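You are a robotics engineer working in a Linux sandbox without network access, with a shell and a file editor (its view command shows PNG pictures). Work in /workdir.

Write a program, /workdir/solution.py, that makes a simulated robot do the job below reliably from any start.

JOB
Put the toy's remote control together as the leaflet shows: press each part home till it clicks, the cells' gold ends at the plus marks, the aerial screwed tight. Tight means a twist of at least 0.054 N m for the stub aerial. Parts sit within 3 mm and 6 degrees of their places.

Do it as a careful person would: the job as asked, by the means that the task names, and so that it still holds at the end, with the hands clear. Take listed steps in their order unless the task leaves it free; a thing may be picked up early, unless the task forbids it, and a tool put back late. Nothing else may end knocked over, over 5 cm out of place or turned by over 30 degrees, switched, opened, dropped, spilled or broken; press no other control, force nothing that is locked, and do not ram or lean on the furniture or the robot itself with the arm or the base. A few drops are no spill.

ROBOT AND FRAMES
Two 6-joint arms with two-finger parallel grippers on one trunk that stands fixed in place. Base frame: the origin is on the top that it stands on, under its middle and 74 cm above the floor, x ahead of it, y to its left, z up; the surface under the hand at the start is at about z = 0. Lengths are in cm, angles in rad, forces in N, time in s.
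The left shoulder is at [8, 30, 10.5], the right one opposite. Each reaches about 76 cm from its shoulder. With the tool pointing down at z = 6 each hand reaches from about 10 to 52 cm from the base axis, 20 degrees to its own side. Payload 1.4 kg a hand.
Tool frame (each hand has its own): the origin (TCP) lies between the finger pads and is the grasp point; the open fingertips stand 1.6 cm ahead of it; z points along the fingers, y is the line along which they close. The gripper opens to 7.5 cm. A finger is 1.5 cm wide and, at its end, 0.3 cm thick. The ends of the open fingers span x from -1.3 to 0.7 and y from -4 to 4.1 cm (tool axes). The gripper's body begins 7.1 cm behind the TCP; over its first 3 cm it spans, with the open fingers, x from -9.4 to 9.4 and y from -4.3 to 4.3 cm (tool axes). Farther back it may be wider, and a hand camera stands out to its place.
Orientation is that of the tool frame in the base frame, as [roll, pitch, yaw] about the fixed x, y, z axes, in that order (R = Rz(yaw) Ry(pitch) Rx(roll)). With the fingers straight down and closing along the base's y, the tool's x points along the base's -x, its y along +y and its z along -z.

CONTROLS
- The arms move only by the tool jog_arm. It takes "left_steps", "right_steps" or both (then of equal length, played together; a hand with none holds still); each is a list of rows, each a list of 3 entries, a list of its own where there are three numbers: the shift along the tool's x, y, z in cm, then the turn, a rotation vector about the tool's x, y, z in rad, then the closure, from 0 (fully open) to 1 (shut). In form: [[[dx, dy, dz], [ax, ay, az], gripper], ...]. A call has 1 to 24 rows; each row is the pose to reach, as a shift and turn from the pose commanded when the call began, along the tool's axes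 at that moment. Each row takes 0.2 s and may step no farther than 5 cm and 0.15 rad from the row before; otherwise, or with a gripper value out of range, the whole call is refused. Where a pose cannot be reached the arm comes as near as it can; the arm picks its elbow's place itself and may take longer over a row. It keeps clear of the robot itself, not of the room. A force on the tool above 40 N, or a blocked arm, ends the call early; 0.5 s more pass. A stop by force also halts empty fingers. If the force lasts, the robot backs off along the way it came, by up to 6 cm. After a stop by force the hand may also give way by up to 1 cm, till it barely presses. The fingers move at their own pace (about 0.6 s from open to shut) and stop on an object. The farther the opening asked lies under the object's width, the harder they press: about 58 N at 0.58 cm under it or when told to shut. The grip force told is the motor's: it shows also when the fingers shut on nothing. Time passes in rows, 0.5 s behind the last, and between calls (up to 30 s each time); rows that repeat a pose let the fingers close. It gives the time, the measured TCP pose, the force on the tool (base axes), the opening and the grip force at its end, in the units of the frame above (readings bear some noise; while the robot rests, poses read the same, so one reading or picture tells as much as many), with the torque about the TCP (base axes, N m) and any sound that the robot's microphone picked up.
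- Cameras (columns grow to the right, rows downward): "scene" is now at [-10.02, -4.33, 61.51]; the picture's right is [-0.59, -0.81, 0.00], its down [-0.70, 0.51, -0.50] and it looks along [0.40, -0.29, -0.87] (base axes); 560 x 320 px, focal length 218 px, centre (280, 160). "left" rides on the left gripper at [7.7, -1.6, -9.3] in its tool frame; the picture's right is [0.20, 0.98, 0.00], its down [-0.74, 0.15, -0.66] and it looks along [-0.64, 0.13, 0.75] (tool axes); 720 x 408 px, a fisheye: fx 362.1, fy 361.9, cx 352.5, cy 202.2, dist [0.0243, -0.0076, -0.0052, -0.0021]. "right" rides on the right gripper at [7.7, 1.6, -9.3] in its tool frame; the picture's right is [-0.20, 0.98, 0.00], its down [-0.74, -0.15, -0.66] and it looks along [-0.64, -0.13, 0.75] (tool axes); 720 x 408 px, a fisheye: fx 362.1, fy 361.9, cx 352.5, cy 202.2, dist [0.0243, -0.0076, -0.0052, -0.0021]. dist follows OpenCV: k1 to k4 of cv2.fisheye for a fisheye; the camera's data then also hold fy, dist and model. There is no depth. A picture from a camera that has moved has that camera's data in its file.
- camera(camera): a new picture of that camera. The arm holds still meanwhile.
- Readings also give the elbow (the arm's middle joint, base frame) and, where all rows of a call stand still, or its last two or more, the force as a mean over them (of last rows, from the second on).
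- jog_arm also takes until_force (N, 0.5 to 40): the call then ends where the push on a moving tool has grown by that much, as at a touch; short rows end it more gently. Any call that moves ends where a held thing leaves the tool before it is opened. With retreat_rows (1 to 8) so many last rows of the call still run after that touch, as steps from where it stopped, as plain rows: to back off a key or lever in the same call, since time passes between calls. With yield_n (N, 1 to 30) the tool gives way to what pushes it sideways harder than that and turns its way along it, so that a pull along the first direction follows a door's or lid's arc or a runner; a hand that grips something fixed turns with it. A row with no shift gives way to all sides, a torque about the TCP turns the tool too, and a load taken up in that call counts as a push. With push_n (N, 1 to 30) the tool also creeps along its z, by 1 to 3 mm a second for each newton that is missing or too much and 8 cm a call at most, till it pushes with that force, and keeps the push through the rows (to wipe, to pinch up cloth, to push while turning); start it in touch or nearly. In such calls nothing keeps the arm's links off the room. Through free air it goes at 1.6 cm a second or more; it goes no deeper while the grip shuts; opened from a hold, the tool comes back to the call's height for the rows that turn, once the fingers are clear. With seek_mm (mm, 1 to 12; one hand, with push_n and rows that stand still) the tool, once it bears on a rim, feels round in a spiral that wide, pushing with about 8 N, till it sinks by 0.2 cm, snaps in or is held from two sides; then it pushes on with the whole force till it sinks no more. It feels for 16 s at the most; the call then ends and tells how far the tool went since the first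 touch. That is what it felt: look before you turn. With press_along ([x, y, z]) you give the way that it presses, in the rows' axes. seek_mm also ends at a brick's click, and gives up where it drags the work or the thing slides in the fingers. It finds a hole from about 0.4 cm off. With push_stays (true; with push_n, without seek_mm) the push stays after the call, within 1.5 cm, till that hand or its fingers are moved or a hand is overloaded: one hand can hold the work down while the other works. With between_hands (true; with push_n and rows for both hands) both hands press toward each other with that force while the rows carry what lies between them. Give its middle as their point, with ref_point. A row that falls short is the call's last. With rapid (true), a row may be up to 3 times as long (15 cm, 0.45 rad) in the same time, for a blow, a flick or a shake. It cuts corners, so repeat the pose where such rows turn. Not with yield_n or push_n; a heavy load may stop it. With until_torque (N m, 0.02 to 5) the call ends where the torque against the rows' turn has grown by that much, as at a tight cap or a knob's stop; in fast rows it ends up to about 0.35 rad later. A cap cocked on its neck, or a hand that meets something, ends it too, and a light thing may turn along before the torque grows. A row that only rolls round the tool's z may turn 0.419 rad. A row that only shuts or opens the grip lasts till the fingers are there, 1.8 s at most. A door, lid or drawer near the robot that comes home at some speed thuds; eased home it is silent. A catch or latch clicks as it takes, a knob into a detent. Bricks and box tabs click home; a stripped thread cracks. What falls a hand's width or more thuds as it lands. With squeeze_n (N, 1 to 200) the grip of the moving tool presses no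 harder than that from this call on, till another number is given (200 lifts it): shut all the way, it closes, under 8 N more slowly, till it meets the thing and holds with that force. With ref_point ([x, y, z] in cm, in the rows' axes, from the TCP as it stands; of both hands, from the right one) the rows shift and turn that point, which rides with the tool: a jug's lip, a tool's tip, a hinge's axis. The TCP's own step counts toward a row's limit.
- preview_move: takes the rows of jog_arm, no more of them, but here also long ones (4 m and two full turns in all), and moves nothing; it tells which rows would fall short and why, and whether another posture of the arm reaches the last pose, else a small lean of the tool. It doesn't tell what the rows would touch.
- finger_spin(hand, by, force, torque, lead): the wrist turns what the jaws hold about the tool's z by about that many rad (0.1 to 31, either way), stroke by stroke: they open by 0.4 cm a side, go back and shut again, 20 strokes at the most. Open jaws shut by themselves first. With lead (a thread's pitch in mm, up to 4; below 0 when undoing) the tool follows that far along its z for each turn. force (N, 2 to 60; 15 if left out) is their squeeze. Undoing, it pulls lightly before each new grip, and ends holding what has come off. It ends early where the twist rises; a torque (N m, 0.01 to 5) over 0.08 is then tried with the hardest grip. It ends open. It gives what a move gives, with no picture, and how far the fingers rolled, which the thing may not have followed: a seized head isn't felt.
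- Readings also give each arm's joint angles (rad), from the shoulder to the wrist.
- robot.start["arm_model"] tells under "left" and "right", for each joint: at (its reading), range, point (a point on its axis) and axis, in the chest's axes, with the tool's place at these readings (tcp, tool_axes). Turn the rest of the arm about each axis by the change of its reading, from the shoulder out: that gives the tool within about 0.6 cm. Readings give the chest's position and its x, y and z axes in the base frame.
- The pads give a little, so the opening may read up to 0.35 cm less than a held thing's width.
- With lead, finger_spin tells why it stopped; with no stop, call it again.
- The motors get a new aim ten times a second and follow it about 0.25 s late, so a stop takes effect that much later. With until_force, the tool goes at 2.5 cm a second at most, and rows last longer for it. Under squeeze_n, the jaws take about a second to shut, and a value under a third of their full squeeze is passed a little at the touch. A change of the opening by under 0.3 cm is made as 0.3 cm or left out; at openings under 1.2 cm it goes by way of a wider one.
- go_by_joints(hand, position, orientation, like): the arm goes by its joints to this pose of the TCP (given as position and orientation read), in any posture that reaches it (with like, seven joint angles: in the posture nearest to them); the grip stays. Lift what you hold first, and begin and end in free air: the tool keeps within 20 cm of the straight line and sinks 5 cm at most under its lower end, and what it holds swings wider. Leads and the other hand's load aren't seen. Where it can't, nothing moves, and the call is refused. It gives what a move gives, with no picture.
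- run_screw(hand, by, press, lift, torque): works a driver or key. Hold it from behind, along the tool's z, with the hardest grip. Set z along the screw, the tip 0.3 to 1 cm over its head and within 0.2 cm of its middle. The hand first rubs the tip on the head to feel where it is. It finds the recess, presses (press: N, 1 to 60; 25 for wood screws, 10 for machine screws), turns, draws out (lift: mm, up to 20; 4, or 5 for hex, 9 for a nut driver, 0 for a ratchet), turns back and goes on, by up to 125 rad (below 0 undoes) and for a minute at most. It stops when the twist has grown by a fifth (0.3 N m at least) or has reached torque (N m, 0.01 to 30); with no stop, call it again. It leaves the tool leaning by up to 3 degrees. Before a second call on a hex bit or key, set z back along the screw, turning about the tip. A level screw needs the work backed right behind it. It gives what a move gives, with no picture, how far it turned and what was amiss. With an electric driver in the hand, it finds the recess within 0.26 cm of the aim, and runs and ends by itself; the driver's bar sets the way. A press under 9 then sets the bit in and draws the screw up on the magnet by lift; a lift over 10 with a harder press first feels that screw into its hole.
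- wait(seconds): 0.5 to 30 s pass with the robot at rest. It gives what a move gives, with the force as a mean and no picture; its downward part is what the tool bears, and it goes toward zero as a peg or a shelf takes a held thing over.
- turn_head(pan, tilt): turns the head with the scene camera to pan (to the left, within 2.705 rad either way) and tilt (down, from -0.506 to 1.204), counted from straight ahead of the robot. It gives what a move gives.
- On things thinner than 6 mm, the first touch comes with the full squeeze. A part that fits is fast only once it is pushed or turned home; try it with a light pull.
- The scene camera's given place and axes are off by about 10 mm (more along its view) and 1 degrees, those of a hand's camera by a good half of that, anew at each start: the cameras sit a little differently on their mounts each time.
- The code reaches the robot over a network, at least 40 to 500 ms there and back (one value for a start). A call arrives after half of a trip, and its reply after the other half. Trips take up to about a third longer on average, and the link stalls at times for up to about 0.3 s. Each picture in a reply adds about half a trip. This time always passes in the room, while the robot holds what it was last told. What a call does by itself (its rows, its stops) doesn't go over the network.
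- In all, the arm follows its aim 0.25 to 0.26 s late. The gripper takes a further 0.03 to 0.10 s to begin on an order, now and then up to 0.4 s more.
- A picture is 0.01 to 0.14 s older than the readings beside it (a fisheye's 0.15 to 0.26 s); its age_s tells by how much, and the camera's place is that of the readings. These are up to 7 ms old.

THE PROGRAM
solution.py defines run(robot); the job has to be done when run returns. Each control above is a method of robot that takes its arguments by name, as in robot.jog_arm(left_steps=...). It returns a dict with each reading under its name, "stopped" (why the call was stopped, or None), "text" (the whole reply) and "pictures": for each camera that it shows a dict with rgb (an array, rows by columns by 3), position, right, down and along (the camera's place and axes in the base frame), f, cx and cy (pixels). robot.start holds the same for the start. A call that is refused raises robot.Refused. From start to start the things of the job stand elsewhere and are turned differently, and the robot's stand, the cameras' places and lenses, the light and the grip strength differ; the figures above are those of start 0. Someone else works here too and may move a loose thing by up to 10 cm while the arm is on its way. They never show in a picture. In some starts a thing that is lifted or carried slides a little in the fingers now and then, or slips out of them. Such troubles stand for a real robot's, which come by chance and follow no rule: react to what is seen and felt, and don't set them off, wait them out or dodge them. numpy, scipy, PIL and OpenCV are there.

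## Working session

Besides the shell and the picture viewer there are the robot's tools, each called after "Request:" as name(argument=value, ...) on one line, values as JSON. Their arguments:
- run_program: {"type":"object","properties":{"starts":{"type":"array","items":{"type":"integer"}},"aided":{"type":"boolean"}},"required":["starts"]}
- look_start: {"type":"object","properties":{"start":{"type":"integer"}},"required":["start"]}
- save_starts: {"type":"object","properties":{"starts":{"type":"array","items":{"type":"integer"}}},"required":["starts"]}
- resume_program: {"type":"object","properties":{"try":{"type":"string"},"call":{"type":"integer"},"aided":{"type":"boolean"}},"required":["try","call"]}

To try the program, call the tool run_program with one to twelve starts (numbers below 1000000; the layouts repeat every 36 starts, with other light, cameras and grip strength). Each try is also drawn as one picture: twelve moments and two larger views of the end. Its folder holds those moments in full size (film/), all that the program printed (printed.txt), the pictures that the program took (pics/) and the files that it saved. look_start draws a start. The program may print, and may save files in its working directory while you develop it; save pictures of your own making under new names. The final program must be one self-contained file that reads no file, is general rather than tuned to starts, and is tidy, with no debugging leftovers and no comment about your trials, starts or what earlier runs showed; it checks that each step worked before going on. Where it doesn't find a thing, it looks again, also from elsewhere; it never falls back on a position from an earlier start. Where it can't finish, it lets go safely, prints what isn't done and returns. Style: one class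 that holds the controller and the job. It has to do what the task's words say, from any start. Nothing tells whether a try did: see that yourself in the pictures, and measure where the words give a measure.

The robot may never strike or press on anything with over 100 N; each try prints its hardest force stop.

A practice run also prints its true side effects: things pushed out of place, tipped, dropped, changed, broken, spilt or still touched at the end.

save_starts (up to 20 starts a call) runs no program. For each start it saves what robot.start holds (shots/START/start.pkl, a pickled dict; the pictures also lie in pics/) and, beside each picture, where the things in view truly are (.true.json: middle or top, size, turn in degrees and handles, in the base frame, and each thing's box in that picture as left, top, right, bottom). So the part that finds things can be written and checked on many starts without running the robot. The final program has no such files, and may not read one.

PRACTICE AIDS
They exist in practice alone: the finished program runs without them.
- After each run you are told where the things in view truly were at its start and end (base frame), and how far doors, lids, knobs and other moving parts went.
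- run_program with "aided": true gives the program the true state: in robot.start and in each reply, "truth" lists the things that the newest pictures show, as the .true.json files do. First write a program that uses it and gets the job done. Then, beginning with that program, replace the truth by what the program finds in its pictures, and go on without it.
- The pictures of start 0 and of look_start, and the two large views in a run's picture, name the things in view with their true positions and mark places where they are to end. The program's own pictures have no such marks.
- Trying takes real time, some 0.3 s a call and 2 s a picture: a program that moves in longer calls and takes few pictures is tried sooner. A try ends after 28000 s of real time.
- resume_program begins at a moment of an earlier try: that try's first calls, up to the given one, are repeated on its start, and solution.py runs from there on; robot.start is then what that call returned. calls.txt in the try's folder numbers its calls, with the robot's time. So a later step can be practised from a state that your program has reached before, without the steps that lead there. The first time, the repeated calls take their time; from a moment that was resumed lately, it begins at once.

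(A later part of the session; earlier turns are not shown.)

```bash
cd /workdir && cat src/c_vision.py src/d_arm.py
```

```text
# ---------------------------------------------------------------- finding parts in pictures

def pixel_grid(lens, step=1):
    return np.dstack(np.meshgrid(np.arange(0, lens.size[0], step), np.arange(0, lens.size[1], step)))


def table_colour(picture):
    """The colour of the table top before the robot, which serves as the white balance."""
    lens = lens_of(picture)
    ground = on_plane(lens, camera_of(picture), pixel_grid(lens, 3))
    rgb = picture["rgb"][::3, ::3].astype(float) + 4
    near = (abs(ground[..., 0] - 25) < 18) & (abs(ground[..., 1]) < 38)
    rgb = rgb[near & (rgb[..., 1] > 1.15 * rgb[..., 0]) & (rgb[..., 1] > 45)]
    hues = np.log(rgb[:, [0, 2]] / rgb[:, 1:2])
    typical = np.median(hues, 0)
    for radius in (0.1, 0.06, 0.04):
        alike = np.linalg.norm(hues - typical, axis=1) < radius
        typical = np.median(hues[alike], 0) if alike.any() else typical
    return np.exp([typical[0], 0, typical[1]]) * np.percentile(rgb[:, 1], 60)


def develop(picture, white, camera):
    """A picture with each pixel's odds of showing each of the colours."""
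    ratio = ((picture["rgb"] + 4.0) / white).astype(np.float32)
    logs = np.log(cv2.GaussianBlur(ratio, (0, 0), 0.6))
    light, red, blue = logs.mean(2), logs[..., 0] - logs[..., 1], logs[..., 2] - logs[..., 1]
    odds = np.zeros((GOLD + 1,) + light.shape, np.float32)
    for tag, l, r, b, spread in TONES:
        misfit = ((light - l) / 0.3) ** 2 + ((red - r) ** 2 + (blue - b) ** 2) / spread ** 2
        odds[tag] = np.maximum(odds[tag], (1 + misfit / 6) ** -4)
    odds /= odds.sum(0) + 0.002
    return Rec(lens=lens_of(picture), camera=camera, odds=odds, image=np.sqrt(ratio), light=light,
               hidden=np.zeros(light.shape, bool))


def paint(shot, solids, T, grow=2):
    """The pixels that the solids cover; T places them in the camera's frame."""
    mask = np.zeros(shot.light.shape, np.uint8)
    for s in solids:
        points = carry(T, np.vstack([s.low, s.high, (s.low + s.high) / 2]))
        points = points[points[:, 2] > 0.5]
        if len(points) > 2:
            cv2.fillConvexPoly(mask, cv2.convexHull(project(shot.lens, points).round().astype(np.int32)), 1)
    return cv2.dilate(mask, np.ones((2 * grow + 1,) * 2, np.uint8)) > 0


def look_up(shot, pixels):
    """Rows and columns of the pixels, and whether anything can be seen there."""
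    columns, rows = np.moveaxis(np.clip(pixels.round(), 0, shot.lens.size - 1).astype(int), -1, 0)
    return rows, columns, in_frame(shot.lens, pixels, 0) & ~shot.hidden[rows, columns]


def probes_of(solids, T, count, others=()):
    """Points on what shows of a body and on a rim around it, with their tags (-1: rim) and weights."""
    corners = carry(T, np.vstack([np.vstack([s.low, s.high]) for s in solids]))
    ahead = unit(corners.mean(0))
    across = unit(np.cross(EY, ahead))
    axes = np.array([across, np.cross(ahead, across), ahead])
    seen = corners @ axes.T
    seen = np.clip(seen[:, :2] / np.maximum(seen[:, 2:], 1.0), -0.8, 0.8)
    step = np.sqrt(ConvexHull(seen).volume / count)
    grid = np.dstack(np.meshgrid(*[np.arange(a - 3 * step, b + 3 * step, step) for a, b in zip(seen.min(0), seen.max(0))]))
    rays = unit(np.dstack([grid, np.ones(grid.shape[:2])]).reshape(-1, 3) @ axes)
    depth, tags, _, bodies = cast([(solids, T)], rays)
    inside = (bodies == 0).reshape(grid.shape[:2])
    gap, nearest = distance_transform_edt(~inside, return_indices=True)
    depth = depth.reshape(inside.shape)[tuple(nearest)].ravel()
    keep = (gap.ravel() < 2.3) & (cast(others, rays)[0] > depth)
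    keep |= not keep.any()
    tags = np.where(bodies == 0, tags, -1)[keep]
    weights = 1 / np.sqrt(np.bincount(tags + 1)[tags + 1] + 3)
    return Rec(points=carry(inverse(T), rays[keep] * depth[keep, None]), tags=tags, weights=weights / weights.sum())


def likeness(shot, probes, colours, poses, doubt=0.3):
    """How well the picture's colours agree with a body at each of the poses, from -1 to 1."""
    points = probes.points @ poses[:, :3, :3].transpose(0, 2, 1) + poses[:, None, :3, 3]
    rows, columns, shown = look_up(shot, project(shot.lens, points))
    own = sum(shot.odds[colour, rows, columns] for colour in colours)
    agree = np.where(probes.tags < 0, 1 - own, shot.odds[probes.tags, rows, columns])
    weights = probes.weights * shown
    return ((2 * agree - 1) * weights).sum(1) / ((1 - doubt) * weights.sum(1) + doubt)


def search(shot, solids, colours, T, shifts, turns=(0.0,), count=200):
    """The best of the poses that the shifts (camera's axes) and the turns about its own z make of T."""
    found = []
    for turn in turns:
        turned = T @ flat(0, 0, 0, turn)
        poses = np.repeat(turned[None], len(shifts), 0)
        poses[:, :3, 3] += shifts
        scores = likeness(shot, probes_of(solids, turned, count), colours, poses)
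        found.append((scores.max(), poses[scores.argmax()]))
    return max(found, key=lambda entry: entry[0])


def lattice(axes, reach, steps):
    """Shifts along the axes (columns), in so many steps to each side up to each reach."""
    ticks = [np.arange(-n, n + 1) * r / max(n, 1) for r, n in zip(reach, steps)]
    return np.stack(np.meshgrid(*ticks), -1).reshape(-1, 3) @ axes.T


def visible_edges(shot, solids, T, others, spacing):
    """The body's edge points that show, with their pixels, normals and the tags on either side."""
    points, directions = edge_points(solids, inverse(T)[:3, 3], spacing)
    seen = carry(T, points)
    pixels = project(shot.lens, seen)
    normals = unit(project(shot.lens, seen + 0.01 * directions @ T[:3, :3].T) - pixels)[:, ::-1] * (1, -1)
    keep = in_frame(shot.lens, pixels, 3) & look_up(shot, pixels)[2]
    points, seen, pixels, normals = points[keep], seen[keep], pixels[keep], normals[keep]
    rays = [unit(seen)] + [rays_of(shot.lens, pixels + side * normals) for side in (-0.7, 0.7)]
    depth, tags, faces, bodies = [np.reshape(a, (3, len(points)) + a.shape[1:])
                                  for a in cast([(solids, T)] + list(others), np.vstack(rays))]
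    depth = np.minimum(depth, 1e3)
    grazed = abs((faces[0] * rays[0]).sum(1)) < 0.2
    keep = depth[0] > np.linalg.norm(seen, axis=1) - np.where(grazed, 0.2, 0.03)
    keep &= (tags[1] != tags[2]) | ((faces[1] * faces[2]).sum(1) < 0.9) | (abs(depth[1] - depth[2]) > 0.3)
    keep &= (bodies[1:] == 0).any(0)
    return Rec(points=points[keep], pixels=pixels[keep], normals=normals[keep], tags=tags[1:, keep],
               own=bodies[1:, keep] == 0)


def match(shot, edges, span):
    """How far along its normal each edge lies in the picture, and how sure that is."""
    steps = np.arange(-span - 1.5, span + 1.51, 0.25)
    line = edges.pixels[:, None] + steps[:, None] * edges.normals[:, None]
    along = (edges.normals[:, ::-1] * (1, -1))[:, None]
    profile = sum(sample(shot.image, line + k * along) for k in (-1, 0, 1)) / 3
    slope = np.linalg.norm(profile[:, 4:] - profile[:, :-4], axis=2)
    slope = cv2.GaussianBlur(slope, (7, 1), 1.5, sigmaY=0.01)[:, 3:-3]
    steps, line = steps[6:-6], line[:, 6:-6]
    odds = []
    for side in (-1.6, 1.6):
        rows, columns, _ = look_up(shot, line + side * edges.normals[:, None])
        odds.append([shot.odds[tags[:, None], rows, columns] for tags in edges.tags])
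    differ = edges.tags[0] != edges.tags[1]
    gains = [np.where(differ[:, None], odds[k][k] - odds[1 - k][k], 0.4 * odds[k][k]) for k in (0, 1)]
    colour = np.clip(np.maximum(*gains) + 0.3 * np.minimum(*gains), 0, 1)
    middle = slope[:, 1:-1]
    peak = (middle > slope[:, :-2]) & (middle >= slope[:, 2:]) & (middle > 0.015)
    sure = np.minimum(middle / 0.06, 1) * (0.15 + 0.85 * colour) * peak
    best = (sure * np.sqrt(middle) * np.exp(-(steps / span) ** 2)).argmax(1)
    index = np.arange(len(best))
    before, at, after = slope[index, best], slope[index, best + 1], slope[index, best + 2]
    shift = steps[best] + 0.125 * (before - after) / np.minimum(before - 2 * at + after, -1e-9)
    return np.where(sure[index, best] > 0, shift, 0), sure[index, best]


def belief(T, sigmas, axes=None):
    """A pose with its information matrix; the sigmas are along the axes (columns), else along its own."""
    turn = np.kron(np.eye(2), np.eye(3) if axes is None else axes.T @ T[:3, :3])
    return Rec(pose=T, information=turn.T @ np.diag(1 / np.square(sigmas)) @ turn)


def edge_equations(lens, T, edges, targets):
    """The edges' distances from their targets and how these change as T is nudged."""
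    seen = carry(T, edges.points)
    pixels = project(lens, seen)
    slopes = np.stack([((project(lens, seen + 1e-3 * axis) - pixels) * edges.normals).sum(1) * 1e3
                       for axis in T[:3, :3].T], 1)
    return ((pixels - targets) * edges.normals).sum(1), np.c_[slopes, np.cross(edges.points, slopes)]


def fit(views, T, prior, spans=(6, 4, 2.5, 1.5)):
    """Fits a body's pose in the camera's frame to its edges; each view is a shot, the solids and what else is there."""
    for span in spans:
        matches = []
        for shot, solids, others in views:
            edges = visible_edges(shot, solids, T, others, np.linalg.norm(T[:3, 3]) * 2.5 / shot.lens.focal[0])
            if len(edges.points) >= 8:
                shift, sure = match(shot, edges, span)
                matches.append((shot.lens, edges, edges.pixels + shift[:, None] * edges.normals, sure))
        if not matches:
            return Rec(pose=T, information=np.zeros((6, 6)), quality=0.0, count=0)
        sure = np.concatenate([m[3] for m in matches])
        for _ in range(4):
            misses, slopes = map(np.concatenate, zip(*[edge_equations(m[0], T, m[1], m[2]) for m in matches]))
            weights = sure / (1 + (misses / (span / 3)) ** 2)
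            weights *= min(1.0, 60 / (weights.sum() + 1e-9)) / 0.4 ** 2
            information = slopes.T @ (slopes * weights[:, None])
            pull = slopes.T @ (weights * misses) + prior.information @ offset(prior.pose, T)
            T = nudge(T, -np.linalg.solve(information + prior.information, pull))
    contrast = np.concatenate([m[1].tags[0] != m[1].tags[1] for m in matches])
    found = (abs(misses) < 1.0) & (sure > 0.25)
    return Rec(pose=T, information=information, quality=found[contrast].sum() / (contrast.sum() + 5), count=found.sum())


def blobs(shot, colours, least):
    """The pixels of each patch of these colours."""
    mask = ((sum(shot.odds[colour] for colour in colours) > 0.5) & ~shot.hidden).astype(np.uint8)
    joined = cv2.morphologyEx(mask, cv2.MORPH_CLOSE, np.ones((3, 3), np.uint8))
    count, labels, stats, _ = cv2.connectedComponentsWithStats(joined)
    return [np.argwhere(labels == k)[:, ::-1] for k in range(1, count) if stats[k, cv2.CC_STAT_AREA] >= least]


# ---------------------------------------------------------------- the arms

HANDS = ("left", "right")
JOINTS = [0, 1, 3, 4, 5, 6]
AXES = np.array([EZ, EY, EY, EY, -EX, -EZ])
STIFFNESS = np.array([8000, 8000, 8000, 1000, 1000, 1000])  # N cm per rad


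def turns_about(axis, angles):
    cross = np.cross(np.eye(3), axis)
    angles = np.asarray(angles, float)[..., None, None]
    return np.eye(3) + np.sin(angles) * cross + (1 - np.cos(angles)) * cross @ cross


def link_motions(points, axes, changes):
    """How each link moves when the joints turn by the changes; any leading axes are kept."""
    motions, total = [], np.eye(4)
    for point, axis, angles in zip(points, axes, np.moveaxis(changes, -1, 0)):
        step = np.zeros(np.shape(angles) + (4, 4))
        step[..., :3, :3] = turns_about(axis, angles)
        step[..., :3, 3] = point - step[..., :3, :3] @ point
        step[..., 3, 3] = 1
        total = total @ step
        motions.append(total)
    return np.stack(motions, -3)


def arm_of(model, chest):
    """An arm's geometry, taken at the posture in which it points ahead with the tool straight down."""
    at = np.array(model["at"])[JOINTS]
    ranges = np.array(model["range"])[JOINTS]
    home = np.array([0, at[1], at[2], PI - at[1] - at[2], PI / 2, 0])
    points = np.array(model["point"])[JOINTS] + chest
    motions = link_motions(points, unit(np.array(model["axis"])[JOINTS]), home - at)
    points = np.array([carry(motion, point) for motion, point in zip(motions, points)])
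    tool = pose(carry(motions[5], np.array(model["tcp"]) + chest), DOWN)
    points[:, 1] = tool[1, 3] = points[0, 1]
    points[4] = points[5] = points[5, 0], points[0, 1], points[4, 2]
    shoulder, elbow, wrist, centre = points[1:5]
    corner = elbow + 6 * rotation(-1.33 * EY) @ unit(wrist - elbow)
    balls = [(0, shoulder - 3 * EZ, 5.5), (1, elbow, 5.0), (3, wrist, 4.2), (3, centre + 5 * EX, 4.0), (4, centre, 4.0)]
    balls += [(1, shoulder + share * (elbow - shoulder), 4.0) for share in (0.2, 0.4, 0.6, 0.8)]
    balls += [(2, corner + share * (wrist - corner), 4.2) for share in (0, 0.2, 0.4, 0.6, 0.8)]
    links, centres, radii = map(np.array, zip(*balls))
    return Rec(home=home, points=points, tool=tool, low=ranges[:, 0], high=ranges[:, 1],
               links=links, centres=centres, radii=radii, bias=np.zeros(6))


def forward(arm, joints):
    return link_motions(arm.points, AXES, joints - arm.home)[..., 5, :, :] @ arm.tool


def backward(arm, tools):
    """The joint angles that give the tool poses, elbow up; NaN where they are too far."""
    base, shoulder, elbow, wrist, centre = arm.points[:5]
    spot = tools[..., :3, :3] @ carry(inverse(arm.tool), centre) + tools[..., :3, 3] - base
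    yaw = np.arctan2(spot[..., 1], spot[..., 0])
    M = turns_about(EZ, -yaw) @ tools[..., :3, :3] @ DOWN
    pitch = np.arctan2(M[..., 0, 2], M[..., 2, 2])
    lean, roll = np.arcsin(np.clip(M[..., 1, 2], -1, 1)), -np.arctan2(M[..., 1, 0], M[..., 1, 1])
    upper, fore, last, start = [v[2] + 1j * v[0] for v in (elbow - shoulder, wrist - elbow, centre - wrist, shoulder - base)]
    goal = spot[..., 2] + 1j * np.hypot(spot[..., 0], spot[..., 1]) - start - last * np.exp(1j * pitch)
    cosine = (abs(goal) ** 2 - abs(upper) ** 2 - abs(fore) ** 2) / (2 * abs(upper * fore))
    bend = np.where(abs(cosine) <= 1, np.arccos(np.clip(cosine, -1, 1)), np.nan) - np.angle(fore / upper)
    with np.errstate(invalid="ignore"):
        swing = np.angle(goal / (upper + fore * np.exp(1j * bend)))
    return arm.home + np.stack([yaw, swing, bend, wrap(pitch - swing - bend), lean, roll], -1)


def leeway(arm, joints):
    """How far true joint angles stay inside the joints' ranges."""
    read = joints - arm.bias
    return np.nan_to_num(np.minimum(read - arm.low, arm.high - read).min(-1), nan=-1.0)


def jacobian(arm, joints, point):
    """Shift of a point that rides with the tool and turn of the tool, in the base's axes, for each joint."""
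    motions = link_motions(arm.points, AXES, joints - arm.home)
    axes = np.einsum("kij,kj->ki", motions[:, :3, :3], AXES)
    pivots = np.einsum("kij,kj->ki", motions[:, :3, :3], arm.points) + motions[:, :3, 3]
    return np.c_[np.cross(axes, point - pivots), axes].T


def tool_of(reading, hand):
    return pose(reading[hand + "_position"], Rotation.from_euler("xyz", reading[hand + "_orientation"]).as_matrix())


def hand_balls(hand, opening):
    """Balls (centre and radius, in the tool's frame) around the gripper and its camera, and along the fingers."""
    side = 1 if hand == "right" else -1
    body = [(-4.4, 0, -13, 3.8), (7.9, 1.6 * side, -9.6, 2.0), (4.6, side, -11, 1.5), (1.5, 0.5 * side, -11.5, 1.8)]
    body += [(x, y, -9, 2.6) for x in (-7, -4.2, -1.4) for y in (-2.4, 2.4)]
    fingers = []
    for y in (1, -1):
        body += [(x, y * (opening / 2 + 1.3), -5.8, 1.6) for x in (-5.6, -3.2, -0.6)]
        for z, radius in ((1.45, 0.15), (1.0, 0.2), (0.4, 0.25), (-0.3, 0.3), (-1.2, 0.4), (-2.3, 0.6), (-3.7, 0.9)):
            far = -0.4 - 0.9 * (TIP - z)
            fingers += [(x, y * (opening / 2 + radius), z, radius) for x in np.linspace(far + radius, 0.72 - radius, 4)]
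    return np.array(body), np.array(fingers)


def arm_balls(arm, joints):
    motions = link_motions(arm.points, AXES, joints - arm.home)
    links = motions[..., arm.links, :, :]
    return (links[..., :3, :3] @ arm.centres[..., None])[..., 0] + links[..., :3, 3], motions[..., 5, :, :] @ arm.tool


def carry_all(poses, points):
    return points @ np.swapaxes(poses[..., :3, :3], -1, -2) + poses[..., None, :3, 3]


def box_gaps(boxes, points):
    """The distance of each point from the nearest of the boxes (pose, low corner, high corner)."""
    gaps = np.full(points.shape[:-1], np.inf)
    for T, low, high in boxes:
        beyond = abs(carry(inverse(T), points) - np.add(high, low) / 2) - np.subtract(high, low) / 2
        gaps = np.minimum(gaps, np.linalg.norm(np.maximum(beyond, 0), axis=-1) + np.minimum(beyond.max(-1), 0))
    return gaps


def ball_gaps(centres, radii, others, other_radii):
    return (np.linalg.norm(centres[..., :, None, :] - others[..., None, :, :], axis=-1)
            - radii[:, None] - other_radii).min((-1, -2))


def glide(start, goal, count):
    """Poses on the straight way between two poses, the first one left out."""
    turn = rotvec(goal[:3, :3] @ start[:3, :3].T)
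    return np.array([pose(start[:3, 3] + share * (goal[:3, 3] - start[:3, 3]), rotation(share * turn) @ start[:3, :3])
                     for share in np.arange(1, count + 1) / count])


def paced(poses, stride):
    """Rows along a dense path that keep within a row's limits and begin and end gently."""
    steps = np.array([offset(a, b) for a, b in zip(poses, poses[1:])])
    effort = np.maximum(np.linalg.norm(steps[:, :3], axis=1) / stride, np.linalg.norm(steps[:, 3:], axis=1) / 0.13)
    total = np.r_[0, np.cumsum(effort + 1e-9)]
    count = int(np.ceil(total[-1] + min(total[-1], 1.5)))
    pace = np.minimum(1, (np.minimum(np.arange(count), np.arange(count)[::-1]) + 1) / 2.5)
    rows = []
    for along in np.cumsum(pace) / pace.sum() * total[-1]:
        k = min(np.searchsorted(total, along) - 1, len(steps) - 1)
        rows.append(nudge(poses[k], steps[k] * (along - total[k]) / (total[k + 1] - total[k])))
    return rows


def solve_biases(arms, sightings):
    """Fits the arms' joint offsets to the sightings of parts that lie flat; gives their covariance."""
    groups = sorted({s.group for s in sightings})
    size = 12 + 3 * len(groups)
    lying = {}
    for _ in range(3):
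        H = np.diag(np.r_[np.full(12, 0.035 ** -2), np.full(size - 12, 1e-3)])
        pull = np.r_[np.concatenate([arms[h].bias for h in HANDS]) * 0.035 ** -2, np.zeros(size - 12)]
        for s in reversed(sightings):
            joints = s.joints + arms[s.hand].bias
            seen = forward(arms[s.hand], joints) @ s.in_tool
            rest = lying.setdefault(s.group, flat(*seen[:2, 3], s.height, yaw_of(seen)))
            miss = offset(rest, seen)
            J = np.zeros((6, size))
            first = 6 * HANDS.index(s.hand)
            J[:, first:first + 6] = np.kron(np.eye(2), rest[:3, :3].T) @ jacobian(arms[s.hand], joints, seen[:3, 3])
            J[[0, 1, 5], 12 + 3 * groups.index(s.group) + np.arange(3)] = -1
            weight = s.information / (1 + miss @ s.information @ miss / 30)
            H += J.T @ weight @ J
            pull += J.T @ weight @ miss
        step = -np.linalg.solve(H, pull)
        for k, hand in enumerate(HANDS):
            arms[hand].bias = arms[hand].bias + step[6 * k:6 * k + 6]
        for group, (x, y, yaw) in zip(groups, step[12:].reshape(-1, 3)):
            lying[group] = lying[group] @ flat(x, y, 0, yaw)
    return np.linalg.inv(H)[:12, :12]
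```

```bash
cd /workdir && cat src/e_motion.py
```

```text
# ---------------------------------------------------------------- the controller and the job

class Assembler:
    """Drives the two arms and does the job. A step that goes wrong raises RuntimeError."""

    def __init__(self, robot):
        self.robot = robot
        self.reading = robot.start
        self.random = np.random.default_rng(1)
        self.arms = {}
        for hand in HANDS:
            arm = self.arms[hand] = arm_of(robot.start["arm_model"][hand], np.array(robot.start["chest position"]))
            arm.hand, arm.closure, arm.held, arm.spread = hand, 0.0, None, np.eye(6) * 0.035 ** 2
        self.things, self.sightings, self.groups, self.clicks = [], [], 0, 0
        self.room = [(flat(-2, 0), (-5, -5, 0), (5, 5, 2.5)), (flat(-2, 0), (-5, -2.5, 0), (2.5, 2.5, 70))]
        self.room += [(flat(*arm.points[0, :2]), (-4, -10.5, 0), (4, 10.5, 2)) for arm in self.arms.values()]

    # ------------------------------------------------------------ where the arms are

    def other(self, arm):
        return self.arms[HANDS[1 - HANDS.index(arm.hand)]]

    def joints(self, arm):
        """The true joint angles as far as they are known: the readings and the fitted offsets."""
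        return backward(arm, tool_of(self.reading, arm.hand)) + arm.bias

    def tool(self, arm):
        return forward(arm, self.joints(arm))

    def opening(self, arm):
        return self.reading[arm.hand + "_opening"]

    def remote(self):
        """The case and what has been fitted to it."""
        return [self.case] + [t for t in self.things if t.seated is not None]

    def boxes(self, skip=()):
        return [(t.pose, t.kind.low, t.box_top if t.name == "case" else t.kind.high)
                for t in self.things if t.pose is not None and t.holder is None and not any(t is s for s in skip)]

    def balls(self, arm, joints, opening=None):
        """Centres and radii of balls around the links and the gripper's body."""
        body, _ = hand_balls(arm.hand, self.opening(arm) if opening is None else opening)
        links, tools = arm_balls(arm, joints)
        return np.concatenate([links, carry_all(tools, body[:, :3])], -2), np.r_[arm.radii, body[:, 3]]

    def clearance(self, arm, joints, opening=None, skip=(), load=True, partner=True):
        """Two gaps for each posture: of the whole arm from the room, and of the fingers and load from the parts."""
        opening = self.opening(arm) if opening is None else opening
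        joints = np.where(np.isnan(joints), arm.home, joints)
        centres, radii = self.balls(arm, joints, opening)
        tips = hand_balls(arm.hand, opening)[1]
        if load and arm.held is not None:
            part = arm.held.kind
            grid = lattice(np.eye(3), (part.high - part.low) / 2, (4, 1, 1)) + (part.high + part.low) / 2
            tips = np.vstack([tips, np.c_[carry(arm.held.in_tool, grid), np.zeros(len(grid))]])
        ends = carry_all(forward(arm, joints), tips[:, :3])
        boxes = self.boxes(skip)
        moving, sizes = np.concatenate([centres[:, 1:], ends], 1), np.r_[radii[1:], tips[:, 3]]
        links = len(arm.radii)
        hand, upper = slice(links - 1, None), np.flatnonzero(arm.links < 2)
        gaps = [(box_gaps(self.room, moving) - sizes).min(1),
                (np.minimum(box_gaps(boxes, centres[:, 1:]), centres[:, 1:, 2]) - radii[1:]).min(1),
                ball_gaps(moving[:, hand], sizes[hand], centres[:, upper], radii[upper]) - 0.4,
                (centres[:, 4, :2] - arm.points[0, :2]) @ (1, 1j) * np.exp(-1j * joints[:, 0]) - 6]
        other = self.other(arm)
        others, other_radii = self.balls(other, self.joints(other))
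        if partner:
            other_tips = hand_balls(other.hand, self.opening(other))[1][::3]
            others = np.vstack([others, carry(self.tool(other), other_tips[:, :3])])
            gaps.append(ball_gaps(moving, sizes, others, np.r_[other_radii, other_tips[:, 3]]) - 1)
        else:
            gaps.append(ball_gaps(moving, sizes, others[:1], other_radii[:1]) - 2)
        near = (np.minimum(box_gaps(boxes, ends), ends[..., 2] + (len(skip) > 0) * 9) - tips[:, 3]).min(1)
        return np.real(gaps).min(0), near

    # ------------------------------------------------------------ moving

    def call(self, control, **arguments):
        try:
            reply = getattr(self.robot, control)(**arguments)
        except self.robot.Refused as refusal:
            raise RuntimeError(f"{control} was refused: {refusal}") from None
        if "left_position" in reply:
            self.reading = reply
            self.clicks += "snap" in reply["text"] or "click" in reply["text"]
        return reply

    def jog(self, arm, rows, **options):
        """Plays rows of twists along the tool's axes."""
        steps = [[[float(v) for v in row[:3]], [float(v) for v in row[3:]], float(arm.closure)] for row in rows]
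        reply = self.call("jog_arm", **{arm.hand + "_steps": steps}, **options)
        if arm.held is not None and arm.closure == 1 and (self.opening(arm) < 0.6 or "left the tool" in str(reply["stopped"])):
            raise RuntimeError(f"the {arm.held.name} has slipped out")
        return reply

    def play(self, arm, path, stride=3.5, **options):
        """Follows a dense path of true joint angles that begins where the arm is."""
        poses = forward(arm, path - arm.bias)
        start, rows = poses[0], paced(poses, stride)
        while rows:
            reply = self.jog(arm, [offset(start, row) for row in rows[:24]], **options)
            if reply["stopped"] or "out of reach" in reply["text"]:
                return False
            start, rows = rows[:24][-1], rows[24:]
        return True

    def move(self, arm, goal, stride=2.0, within=0.25, **options):
        """Moves the tool straight to a pose and corrects what the readings show it has missed."""
        for _ in range(4):
            miss = offset(self.tool(arm), goal)
            count = int(max(np.linalg.norm(miss[:3]), 20 * np.linalg.norm(miss[3:]))) + 1
            path = backward(arm, glide(self.tool(arm), goal, count))
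            if leeway(arm, path).min() < -0.01:
                raise RuntimeError("a pose is out of reach")
            if not self.play(arm, np.vstack([self.joints(arm), path]), stride, **options):
                return False
            miss = offset(self.tool(arm), goal)
            if np.linalg.norm(miss[:3]) < within and np.linalg.norm(miss[3:]) < 0.03:
                break
        return True

    def rise(self, arm, height):
        """Lifts the tool by up to that much, as far as the arm reaches."""
        for _ in range(2):
            start = self.tool(arm)
            lifts = glide(start, shifted(start, height * EZ), 12)
            count = int(np.cumprod(leeway(arm, backward(arm, lifts)) > 0).sum())
            if not count or self.move(arm, lifts[count - 1], within=0.6):
                return

    def route(self, arm, goal, margin):
        """A joint path to the goal that keeps clear, found among random postures around the direct way."""
        start = self.joints(arm)
        needs = [min(gaps.min() - 0.3, most) for gaps, most in zip(self.clearance(arm, np.array([start, goal])), margin)]

        def free(postures):
            room, near = self.clearance(arm, postures)
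            return (room >= needs[0]) & (near >= needs[1])

        def between(a, b):
            return np.linspace(a, b, int(np.max(abs(b - a) * (25, 25, 20, 12, 12, 8))) + 3)

        if free(between(start, goal)).all():
            return between(start, goal)
        shares = np.clip(self.random.uniform(-0.3, 1.3, (400, 1)), 0, 1)
        scatter = self.random.normal(size=(400, 6)) * self.random.uniform(0.1, 1, (400, 1)) * (0.4, 0.5, 0.5, 0.4, 0.2, 0.6)
        nodes = start + shares * (goal - start) + scatter
        nodes = nodes[(leeway(arm, nodes) > 0.04) & (nodes[:, 2] > 0.7)]
        nodes = np.vstack([start, goal, nodes[free(nodes)][:70]])
        costs = np.linalg.norm((nodes[:, None] - nodes) * (1, 1, 1, 0.6, 0.6, 0.3), axis=2) + 0.1
        checked = {}
        for _ in range(400):
            before = dijkstra(costs, indices=1, return_predecessors=True)[1]
            if before[0] < 0:
                break
            legs = [(0, before[0])]
            while legs[-1][1] != 1:
                legs.append((legs[-1][1], before[legs[-1][1]]))
            for a, b in legs:
                if (a, b) not in checked:
                    checked[a, b] = free(between(nodes[a], nodes[b])).all()
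                if not checked[a, b]:
                    costs[a, b] = costs[b, a] = 0
                    break
            else:
                return np.vstack([between(nodes[a], nodes[b]) for a, b in legs])
        return None

    def go(self, arm, goal):
        """Takes the arm through free air to true joint angles."""
        for _ in range(3):
            path = self.route(arm, goal, (3.0, 2.5))
            path = self.route(arm, goal, (1.2, 1.0)) if path is None else path
            if path is not None and self.play(arm, path):
                return
            self.rise(arm, 2)
        raise RuntimeError(f"the {arm.hand} arm finds no way")

    def make_room(self, arm, postures):
        """Folds the other arm away if it stands near any of these postures."""
        other = self.other(arm)
        centres, radii = self.balls(arm, np.asarray(postures))
        centres, radii = centres.reshape(-1, 3), np.tile(radii, len(centres))
        if other.held is not None or ball_gaps(*self.balls(other, self.joints(other)), centres, radii) > 8:
            return
        parks = np.array([(yaw, swing, bend, 1.0, PI / 2, 0) for yaw in np.arange(-1.4, 1.5, 0.2)
                          for swing, bend in ((-0.7, 2.1), (-0.3, 1.7), (0.0, 1.6))])
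        room, near = self.clearance(other, parks)
        gaps = np.minimum(ball_gaps(*self.balls(other, parks), centres, radii), 16)
        self.go(other, parks[np.argmax(gaps + 6 * np.minimum(room, 3) + 6 * np.minimum(near, 3) - 2 * abs(parks[:, 0]))])

    def travel(self, arm, goal):
        joints = backward(arm, goal)
        if leeway(arm, joints) < 0:
            raise RuntimeError("a pose is out of reach")
        self.make_room(arm, np.linspace(self.joints(arm), joints, 4))
        self.go(arm, joints)

    def set_opening(self, arm, opening):
        arm.closure = float(np.clip(1 - opening / 7.5, 0, 1))
        return self.jog(arm, [np.zeros(6)])

    def grip(self, arm, force):
        arm.closure = 1.0
        self.jog(arm, [np.zeros(6)], squeeze_n=force)
        return self.jog(arm, [np.zeros(6)] * 2)
```

```bash
cd /workdir && cat src/f_look.py src/g_plan.py
```

```text
    # ------------------------------------------------------------ looking with the hands

    def calibrate_camera(self, arm, picture):
        """Finds where the camera sits on its hand from the outline of the open fingers."""
        arm.white = table_colour(picture)
        given = inverse(camera_of(picture)) @ tool_of(self.reading, arm.hand)
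        shot = develop(picture, arm.white, None)
        shot.hidden[335:] = True
        fingers = finger_solids(self.opening(arm))
        _, guess = search(shot, fingers, [DARK], given, lattice(np.eye(3), (1.2, 1.2, 1.6), (6, 6, 4)), count=600)
        result = fit([(shot, fingers, [])], guess, belief(given, [0.5, 0.5, 0.6] + [0.012] * 3), (10, 7, 5, 3, 2, 1.5))
        arm.mount = inverse(result.pose)
        return result.quality > 0.55

    def snap(self, arm, floor=None):
        """A new picture; floor is the height of the thing in view, if the fingers have just felt it."""
        picture = self.call("camera", camera=arm.hand)["pictures"][arm.hand]
        shot = develop(picture, arm.white, self.tool(arm) @ arm.mount)
        shot.arm, shot.joints, shot.floor = arm, self.joints(arm) - arm.bias, floor
        shot.fingers = finger_solids(self.opening(arm)), inverse(arm.mount)
        shot.hidden = paint(shot, *shot.fingers)
        shot.hidden[392:] = True
        shot.hidden[345:, :290] = shot.hidden[345:, 420:] = True
        return shot

    def solids(self, thing):
        """A thing's solids; the case's include what has been fitted to it."""
        if thing.name != "case":
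            return thing.kind.solids
        fitted = [moved(t.seated, t.kind.solids) for t in self.things if t.seated is not None]
        return sum(fitted, thing.kind.solids + thing.marks)

    def in_front(self, shot, thing):
        """What may hide a thing, with poses in the camera's frame."""
        view = inverse(shot.camera)
        others = [(t.kind.solids, view @ t.pose) for t in self.things
                  if t is not thing and t.holder is None and t.seated is None and t.pose is not None and t.seen
                  and t.name != "rest" and t.name != "case" and np.linalg.norm(t.pose[:3, 3] - thing.pose[:3, 3]) < 12]
        held = shot.arm.held
        if held is not None and held is not thing:
            others.append((held.kind.solids, inverse(shot.arm.mount) @ held.in_tool))
        return others

    def lying_belief(self, shot, thing, T):
        """A thing lies flat, as far as the arm's own pose is known."""
        world = shot.camera @ T
        level = flat(*world[:2, 3], thing.height if shot.floor is None else shot.floor, yaw_of(world))
        J = np.kron(np.eye(2), level[:3, :3].T) @ jacobian(shot.arm, shot.joints + shot.arm.bias, world[:3, 3])
        own = [3, 3, 0.15, 0.01, 0.01, 0.5] if not thing.perched else [3, 3, 0.6, 0.01, 0.25, 0.5]
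        if shot.floor is not None:
            J[2], own[2] = 0, 0.02
        spread = J @ shot.arm.spread @ J.T + np.diag(np.square(own))
        return Rec(pose=inverse(shot.camera) @ level, information=np.linalg.inv(spread), rise=np.sqrt(spread[2, 2]))

    def rate(self, shot, thing, T, prior, spans=(6, 4, 2.5, 1.5), others=()):
        """Fits a thing's edges, beginning at T in the camera's frame, and rates the fit by edges and colours."""
        solids = self.solids(thing)
        result = fit([(shot, solids, others)], T, prior, spans)
        probes = probes_of(solids, result.pose, 2000, others)
        result.score = likeness(shot, probes, thing.kind.colours, result.pose[None], 0.05)[0]
        result.merit = result.score + result.quality if result.count > 15 else 0.0
        return result

    def examine(self, shot, thing, guess, reach, turn):
        """The best fit of a thing that lies within reach and turn of a guessed pose."""
        solids, colours, period = self.solids(thing), thing.kind.colours, thing.kind.period
        view = inverse(shot.camera)
        T = view @ guess
        shot = Rec(**vars(shot))
        for body in self.in_front(shot, thing):
            shot.hidden = shot.hidden | paint(shot, *body, grow=1)
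        results = [self.rate(shot, thing, T, self.lying_belief(shot, thing, T))] if turn < 1 else []
        if results and results[0].quality > 0.72 and results[0].score > 0.5:
            return results[0]
        axes = np.c_[view[:3, :2], unit(T[:3, 3]) / abs(view[:3, 2] @ unit(T[:3, 3]))]
        rise = self.lying_belief(shot, thing, T).rise
        size = (thing.kind.high - thing.kind.low)[:2].max()
        step = 0.09 if size > 10 else 0.26
        count = int(min(turn, period / 2) / step)
        _, T = search(shot, solids, colours, T, lattice(axes, (reach, reach, 0), (6, 6, 0)), np.arange(-count, count + 1) * step)
        for flip in (0, PI) if count * step > 2 and size > 4 else (0,):
            shifts = lattice(axes, (reach / 5, reach / 5, 1.5 * rise), (4, 4, 2 if rise > 0.3 else 0))
            _, fine = search(shot, solids, colours, T @ flat(0, 0, 0, flip), shifts,
                             np.array([0, -1, 1]) * step / 3 if period else (0,), 500)
            results.append(self.rate(shot, thing, fine, self.lying_belief(shot, thing, fine)))
        return max(results, key=lambda result: result.merit)

    def locate(self, shot, thing, reach=1.5, turn=0.2, anywhere=False):
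        """Finds a thing near where it was last seen, else anywhere in the picture, and notes its pose."""
        def good(result):
            world = shot.camera @ result.pose
            taken = any(t is not thing and t.kind is thing.kind and t.pose is not None and t.holder is None
                        and np.linalg.norm(t.pose[:2, 3] - world[:2, 3]) < 1.2 for t in self.things)
            return result.quality > 0.45 and result.score > 0.25 and result.merit > 0.9 and not taken

        results = [self.examine(shot, thing, thing.pose, reach, turn if thing.seen else PI)]
        if anywhere and not (good(results[0]) and results[0].merit > 1.2):
            size = (thing.kind.high - thing.kind.low)[:2].max()
            for spot in self.patches(shot, thing)[:3]:
                results.append(self.examine(shot, thing, flat(*spot, thing.height), 0.6 + size / 4, PI))
        results = [result for result in results if good(result)]
        if not results:
            return None
        best = max(results, key=lambda r: r.merit)
        self.note(shot, thing, best)
        return best

    def patches(self, shot, thing):
        """Where patches of a thing's colours and about its size lie, the nearest to its last place first."""
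        extent = thing.kind.high - thing.kind.low
        spots = []
        for pixels in blobs(shot, thing.kind.colours, 40):
            spot = on_plane(shot.lens, shot.camera, pixels.mean(0), thing.height + min(extent[2] / 2, 0.8))
            area = len(pixels) * (np.linalg.norm(spot - shot.camera[:3, 3]) / shot.lens.focal[0]) ** 2
            if 0.15 < area / (extent[0] * max(extent[1:])) < 2.5 and np.linalg.norm(spot[:2] - thing.pose[:2, 3]) < 22:
                spots.append(spot[:2])
        return sorted(spots, key=lambda spot: np.linalg.norm(spot - thing.pose[:2, 3]))

    def note(self, shot, thing, result):
        """Takes a sighting into the things' poses and into the arm's calibration."""
        arm = shot.arm
        seen = shot.camera @ result.pose
        J = jacobian(arm, shot.joints + arm.bias, seen[:3, 3])
        doubt = np.sqrt(np.trace((J @ arm.spread @ J.T)[:2, :2]))
        if thing.group is None or np.linalg.norm(seen[:2, 3] - thing.pose[:2, 3]) > 0.8 + 2 * doubt:
            self.groups += 1
            thing.group = self.groups
        if result.quality > 0.55 and not thing.perched and shot.floor is None:
            noise = np.linalg.inv(result.information + 1e-3 * np.eye(6)) * 4 + np.diag([0.1 ** 2] * 3 + [0.006 ** 2] * 3)
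            self.sightings = self.sightings[:24] + self.sightings[24:][-50:] + [Rec(
                hand=arm.hand, joints=shot.joints, in_tool=arm.mount @ result.pose, height=thing.height,
                group=thing.group, information=np.linalg.inv(noise))]
            spread = solve_biases(self.arms, self.sightings)
            for k, hand in enumerate(HANDS):
                self.arms[hand].spread = spread[6 * k:6 * k + 6, 6 * k:6 * k + 6]
            shot.camera = forward(arm, shot.joints + arm.bias) @ arm.mount
        self.put(thing, shot.camera @ result.pose)
        thing.seen = True

    def put(self, thing, T):
        thing.pose = T
        if thing.name == "case":
            for part in self.things:
                if part.seated is not None:
                    part.pose = T @ part.seated

    def viewpoints(self, arm, point, distance, headings, leans):
        """Tool poses from which the camera has the point just beyond the fingertips."""
        sight = arm.mount[:3, :3] @ unit((0, -0.22, 1))
        bearing = np.arctan2(*(point - arm.points[0])[1::-1])
        poses = []
        for heading, lean in zip(headings, leans):
            turn = rotation(bearing * EZ) @ rotation((lean[0], -lean[1], 0)) @ rotation(heading * EZ) @ DOWN
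            poses.append(pose(point - turn @ (sight * distance + arm.mount[:3, 3]), turn))
        return np.array(poses)

    def vantage(self, arm, point, distance=20, heading=0.0, lean=(0.0, 0.1)):
        """The clear pose for a look at the point that is nearest to the one asked, or None."""
        options = np.array([(h, side, ahead) for h in np.arange(-1.8, 1.9, 0.45) for side in (0, -0.3, 0.3)
                            for ahead in (-0.3, -0.1, 0.1, 0.3, 0.5, 0.75)])
        poses = self.viewpoints(arm, point, distance, options[:, 0], options[:, 1:])
        joints = backward(arm, poses)
        room, near = self.clearance(arm, joints, partner=self.other(arm).held is not None)
        costs = 0.4 * abs(options[:, 0] - heading) + abs(options[:, 1:] - lean).sum(1) + 0.3 * np.maximum(3 - room, 0)
        costs[(leeway(arm, joints) < 0.05) | (room < 1.5) | (near < 1.5)] = np.inf
        return poses[costs.argmin()] if np.isfinite(costs.min()) else None

    def measure_held(self, shot, loose=False):
        """Fits the pose of the part in the fingers, which is near its anchor unless it has slid."""
        arm = shot.arm
        part, view = arm.held, inverse(arm.mount)
        axes = view[:3, :3]
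        T = view @ part.in_tool
        if not loose:
            pitch = 0.03 if part.kind.high[0] > 2 else 0.008
            prior = belief(view @ part.anchor, [0.15, 0.06, 0.02, 0.008, pitch, 0.012], axes)
            case = [(self.solids(self.case), inverse(shot.camera) @ self.case.pose)] if part is not self.case else []
            return self.rate(shot, part, T, prior, (4, 2.5, 1.5), case)
        along = 1.0 if part.kind.high[0] > 2 else 0.1
        _, guess = search(shot, self.solids(part), part.kind.colours, T, lattice(axes, (along, 0.1, 0.9), (int(8 * along), 1, 6)))
        return self.rate(shot, part, guess, belief(T, [along / 2, 0.08, 0.5, 0.02, 0.2, 0.02], axes), (8, 6, 4, 2.5, 1.5))

    # ------------------------------------------------------------ planning

    def awkwardness(self, arm, tools, opening, skip, lift=4.5):
        """What it costs to come straight down to each tool pose; infinite where that can't be done."""
        stack = np.stack([shifted(tools, height * EZ) for height in (0, lift / 3, lift)])
        joints = backward(arm, stack)
        slack = leeway(arm, joints).min(0)
        costs = np.where(slack > 0.03, 4 * np.maximum(0.2 - slack, 0), np.inf)
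        able = np.isfinite(costs)
        if able.any():
            room, near = [gaps.reshape(3, -1).min(0) for gaps in self.clearance(
                arm, joints[:, able].reshape(-1, 6), opening, skip, load=False, partner=False)]
            costs[able] += np.where((room > 0.7) & (near > 0.08),
                                    0.4 * np.maximum(3 - room, 0) + 2 * np.maximum(0.6 - near, 0), np.inf)
        return costs

    def pick_options(self, thing):
        """For each arm and hold: the cost of taking a thing where it lies, the opening and the tool's pose on it."""
        holds = GRASPS[thing.name]
        wide, narrow = np.minimum(holds[0].width + np.array([holds[0].spare, 0.75]), 7.5)
        skip = [thing] + [t for t in self.things if t.name == "rest"]
        costs, openings, approaches = [], [], []
        for opening, slant, extra in ((wide, 0, 0), (narrow, 0, 0.4), (narrow, 0.7, 2), (narrow, -0.7, 2)):
            tools = np.array([slanted(hold, slant, opening) for hold in holds])
            costs.append([self.awkwardness(arm, thing.pose @ tools, opening, skip, thing.kind.lift) + extra
                          for arm in self.arms.values()])
            openings.append(opening)
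            approaches.append(tools)
        best = np.argmin(costs, 0)
        return Rec(costs=np.min(costs, 0) + [hold.cost for hold in holds], openings=np.array(openings)[best],
                   approaches=np.array(approaches)[best, np.arange(len(holds))])

    def place_costs(self, thing, goals, skip=(), suits=None):
        """For each goal, arm and hold: the cost of setting a thing there; suits rates the tool poses for an arm."""
        holds = GRASPS[thing.name]
        tools = (np.asarray(goals)[:, None] @ np.array([hold.tool for hold in holds])).reshape(-1, 4, 4)
        costs = []
        for arm in self.arms.values():
            extra = suits(arm, tools) if suits else np.zeros(len(tools))
            able = np.isfinite(extra)
            extra[able] += self.awkwardness(arm, tools[able], holds[0].width + 0.6, [thing, *skip])
            costs.append(extra.reshape(len(goals), -1))
        return np.stack(costs, 1)

    def plan(self, thing, picks, places):
        """The cheapest way to take a thing straight to one of the goals that the costs of places are for."""
        totals = picks.costs + places
        goal, arm, hold = np.unravel_index(totals.argmin(), totals.shape)
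        return Rec(arm=self.arms[HANDS[arm]], hold=GRASPS[thing.name][hold], goal=goal, cost=totals.min(),
                   opening=picks.openings[arm, hold], approach=picks.approaches[arm, hold])

    def free_spots(self, thing, near=(24, 0), margin=2.5):
        """Spots on the bare table, the best first, each as the poses in which the thing has room there."""
        grid = lattice(np.eye(3), (14, 44, 0), (7, 22, 0)) + (26, 0, 0)
        poses = np.array([[flat(x, y, thing.kind.stand, yaw) for yaw in ROUND] for x, y, _ in grid])
        body = lattice(np.eye(3), (thing.kind.high - thing.kind.low) / 2, (4, 1, 0)) + (thing.kind.high + thing.kind.low) / 2
        points = carry_all(poses, body) * (1, 1, 0)
        boxes = [(T, (*low[:2], -9), (*high[:2], 9)) for T, low, high in self.boxes([thing]) + self.room]
        gaps = box_gaps(boxes, points).min(-1)
        costs = np.linalg.norm(grid[:, :2] - near, axis=1) + 2 * np.maximum(margin + 3 - gaps.max(1), 0)
        return [poses[k][gaps[k] > margin] for k in np.argsort(costs) if gaps[k].max() > margin]

    def relay(self, thing, picks, onward):
        """The best plan for setting a thing down where a hand can take it on; onward are the costs from there."""
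        plans, tried = [], []
        for poses in self.free_spots(thing):
            if len(tried) == 14 or plans and plans[0].cost < 0.4 * len(tried) + 2 + picks.costs.min():
                break
            if all(np.linalg.norm(poses[0][:2, 3] - spot) > 5 for spot in tried):
                tried.append(poses[0][:2, 3])
                there = self.place_costs(thing, poses)
                further = (there + onward + [hold.cost for hold in GRASPS[thing.name]]).min((1, 2))
                plan = self.plan(thing, picks, there + np.minimum(further, 20)[:, None, None])
                plan.spot = poses[plan.goal]
                plans = sorted(plans + [plan], key=lambda p: p.cost)
        if not plans or not np.isfinite(plans[0].cost):
            raise RuntimeError(f"no hand can take the {thing.name}")
        return plans[0]

    def fetch(self, thing, goals, skip=(), suits=None, extra=0.0):
        """Takes a thing so that it can be brought to one of the goals, by way of the table if need be."""
        places = self.place_costs(thing, goals, skip, suits) + np.reshape(extra, (-1, 1, 1))
        if not np.isfinite(places.min()):
            raise RuntimeError(f"no hand reaches the place for the {thing.name}")
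        for patience in (2.5, 5, 50, 50):
            picks = self.pick_options(thing)
            plan = self.plan(thing, picks, places)
            self.trace("plan", (thing.name, plan.arm.hand, plan.cost, places.min()))
            if plan.cost < places.min() + patience:
                self.pick(thing, plan)
                return plan
            plan = self.relay(thing, picks, places.min(0))
            self.trace("relay", (plan.arm.hand, plan.cost, plan.spot[:2, 3]))
            self.pick(thing, plan)
            self.set_down(plan.arm, plan.spot)
            self.find(thing)
        raise RuntimeError(f"the {thing.name} can't be taken to its place")
```

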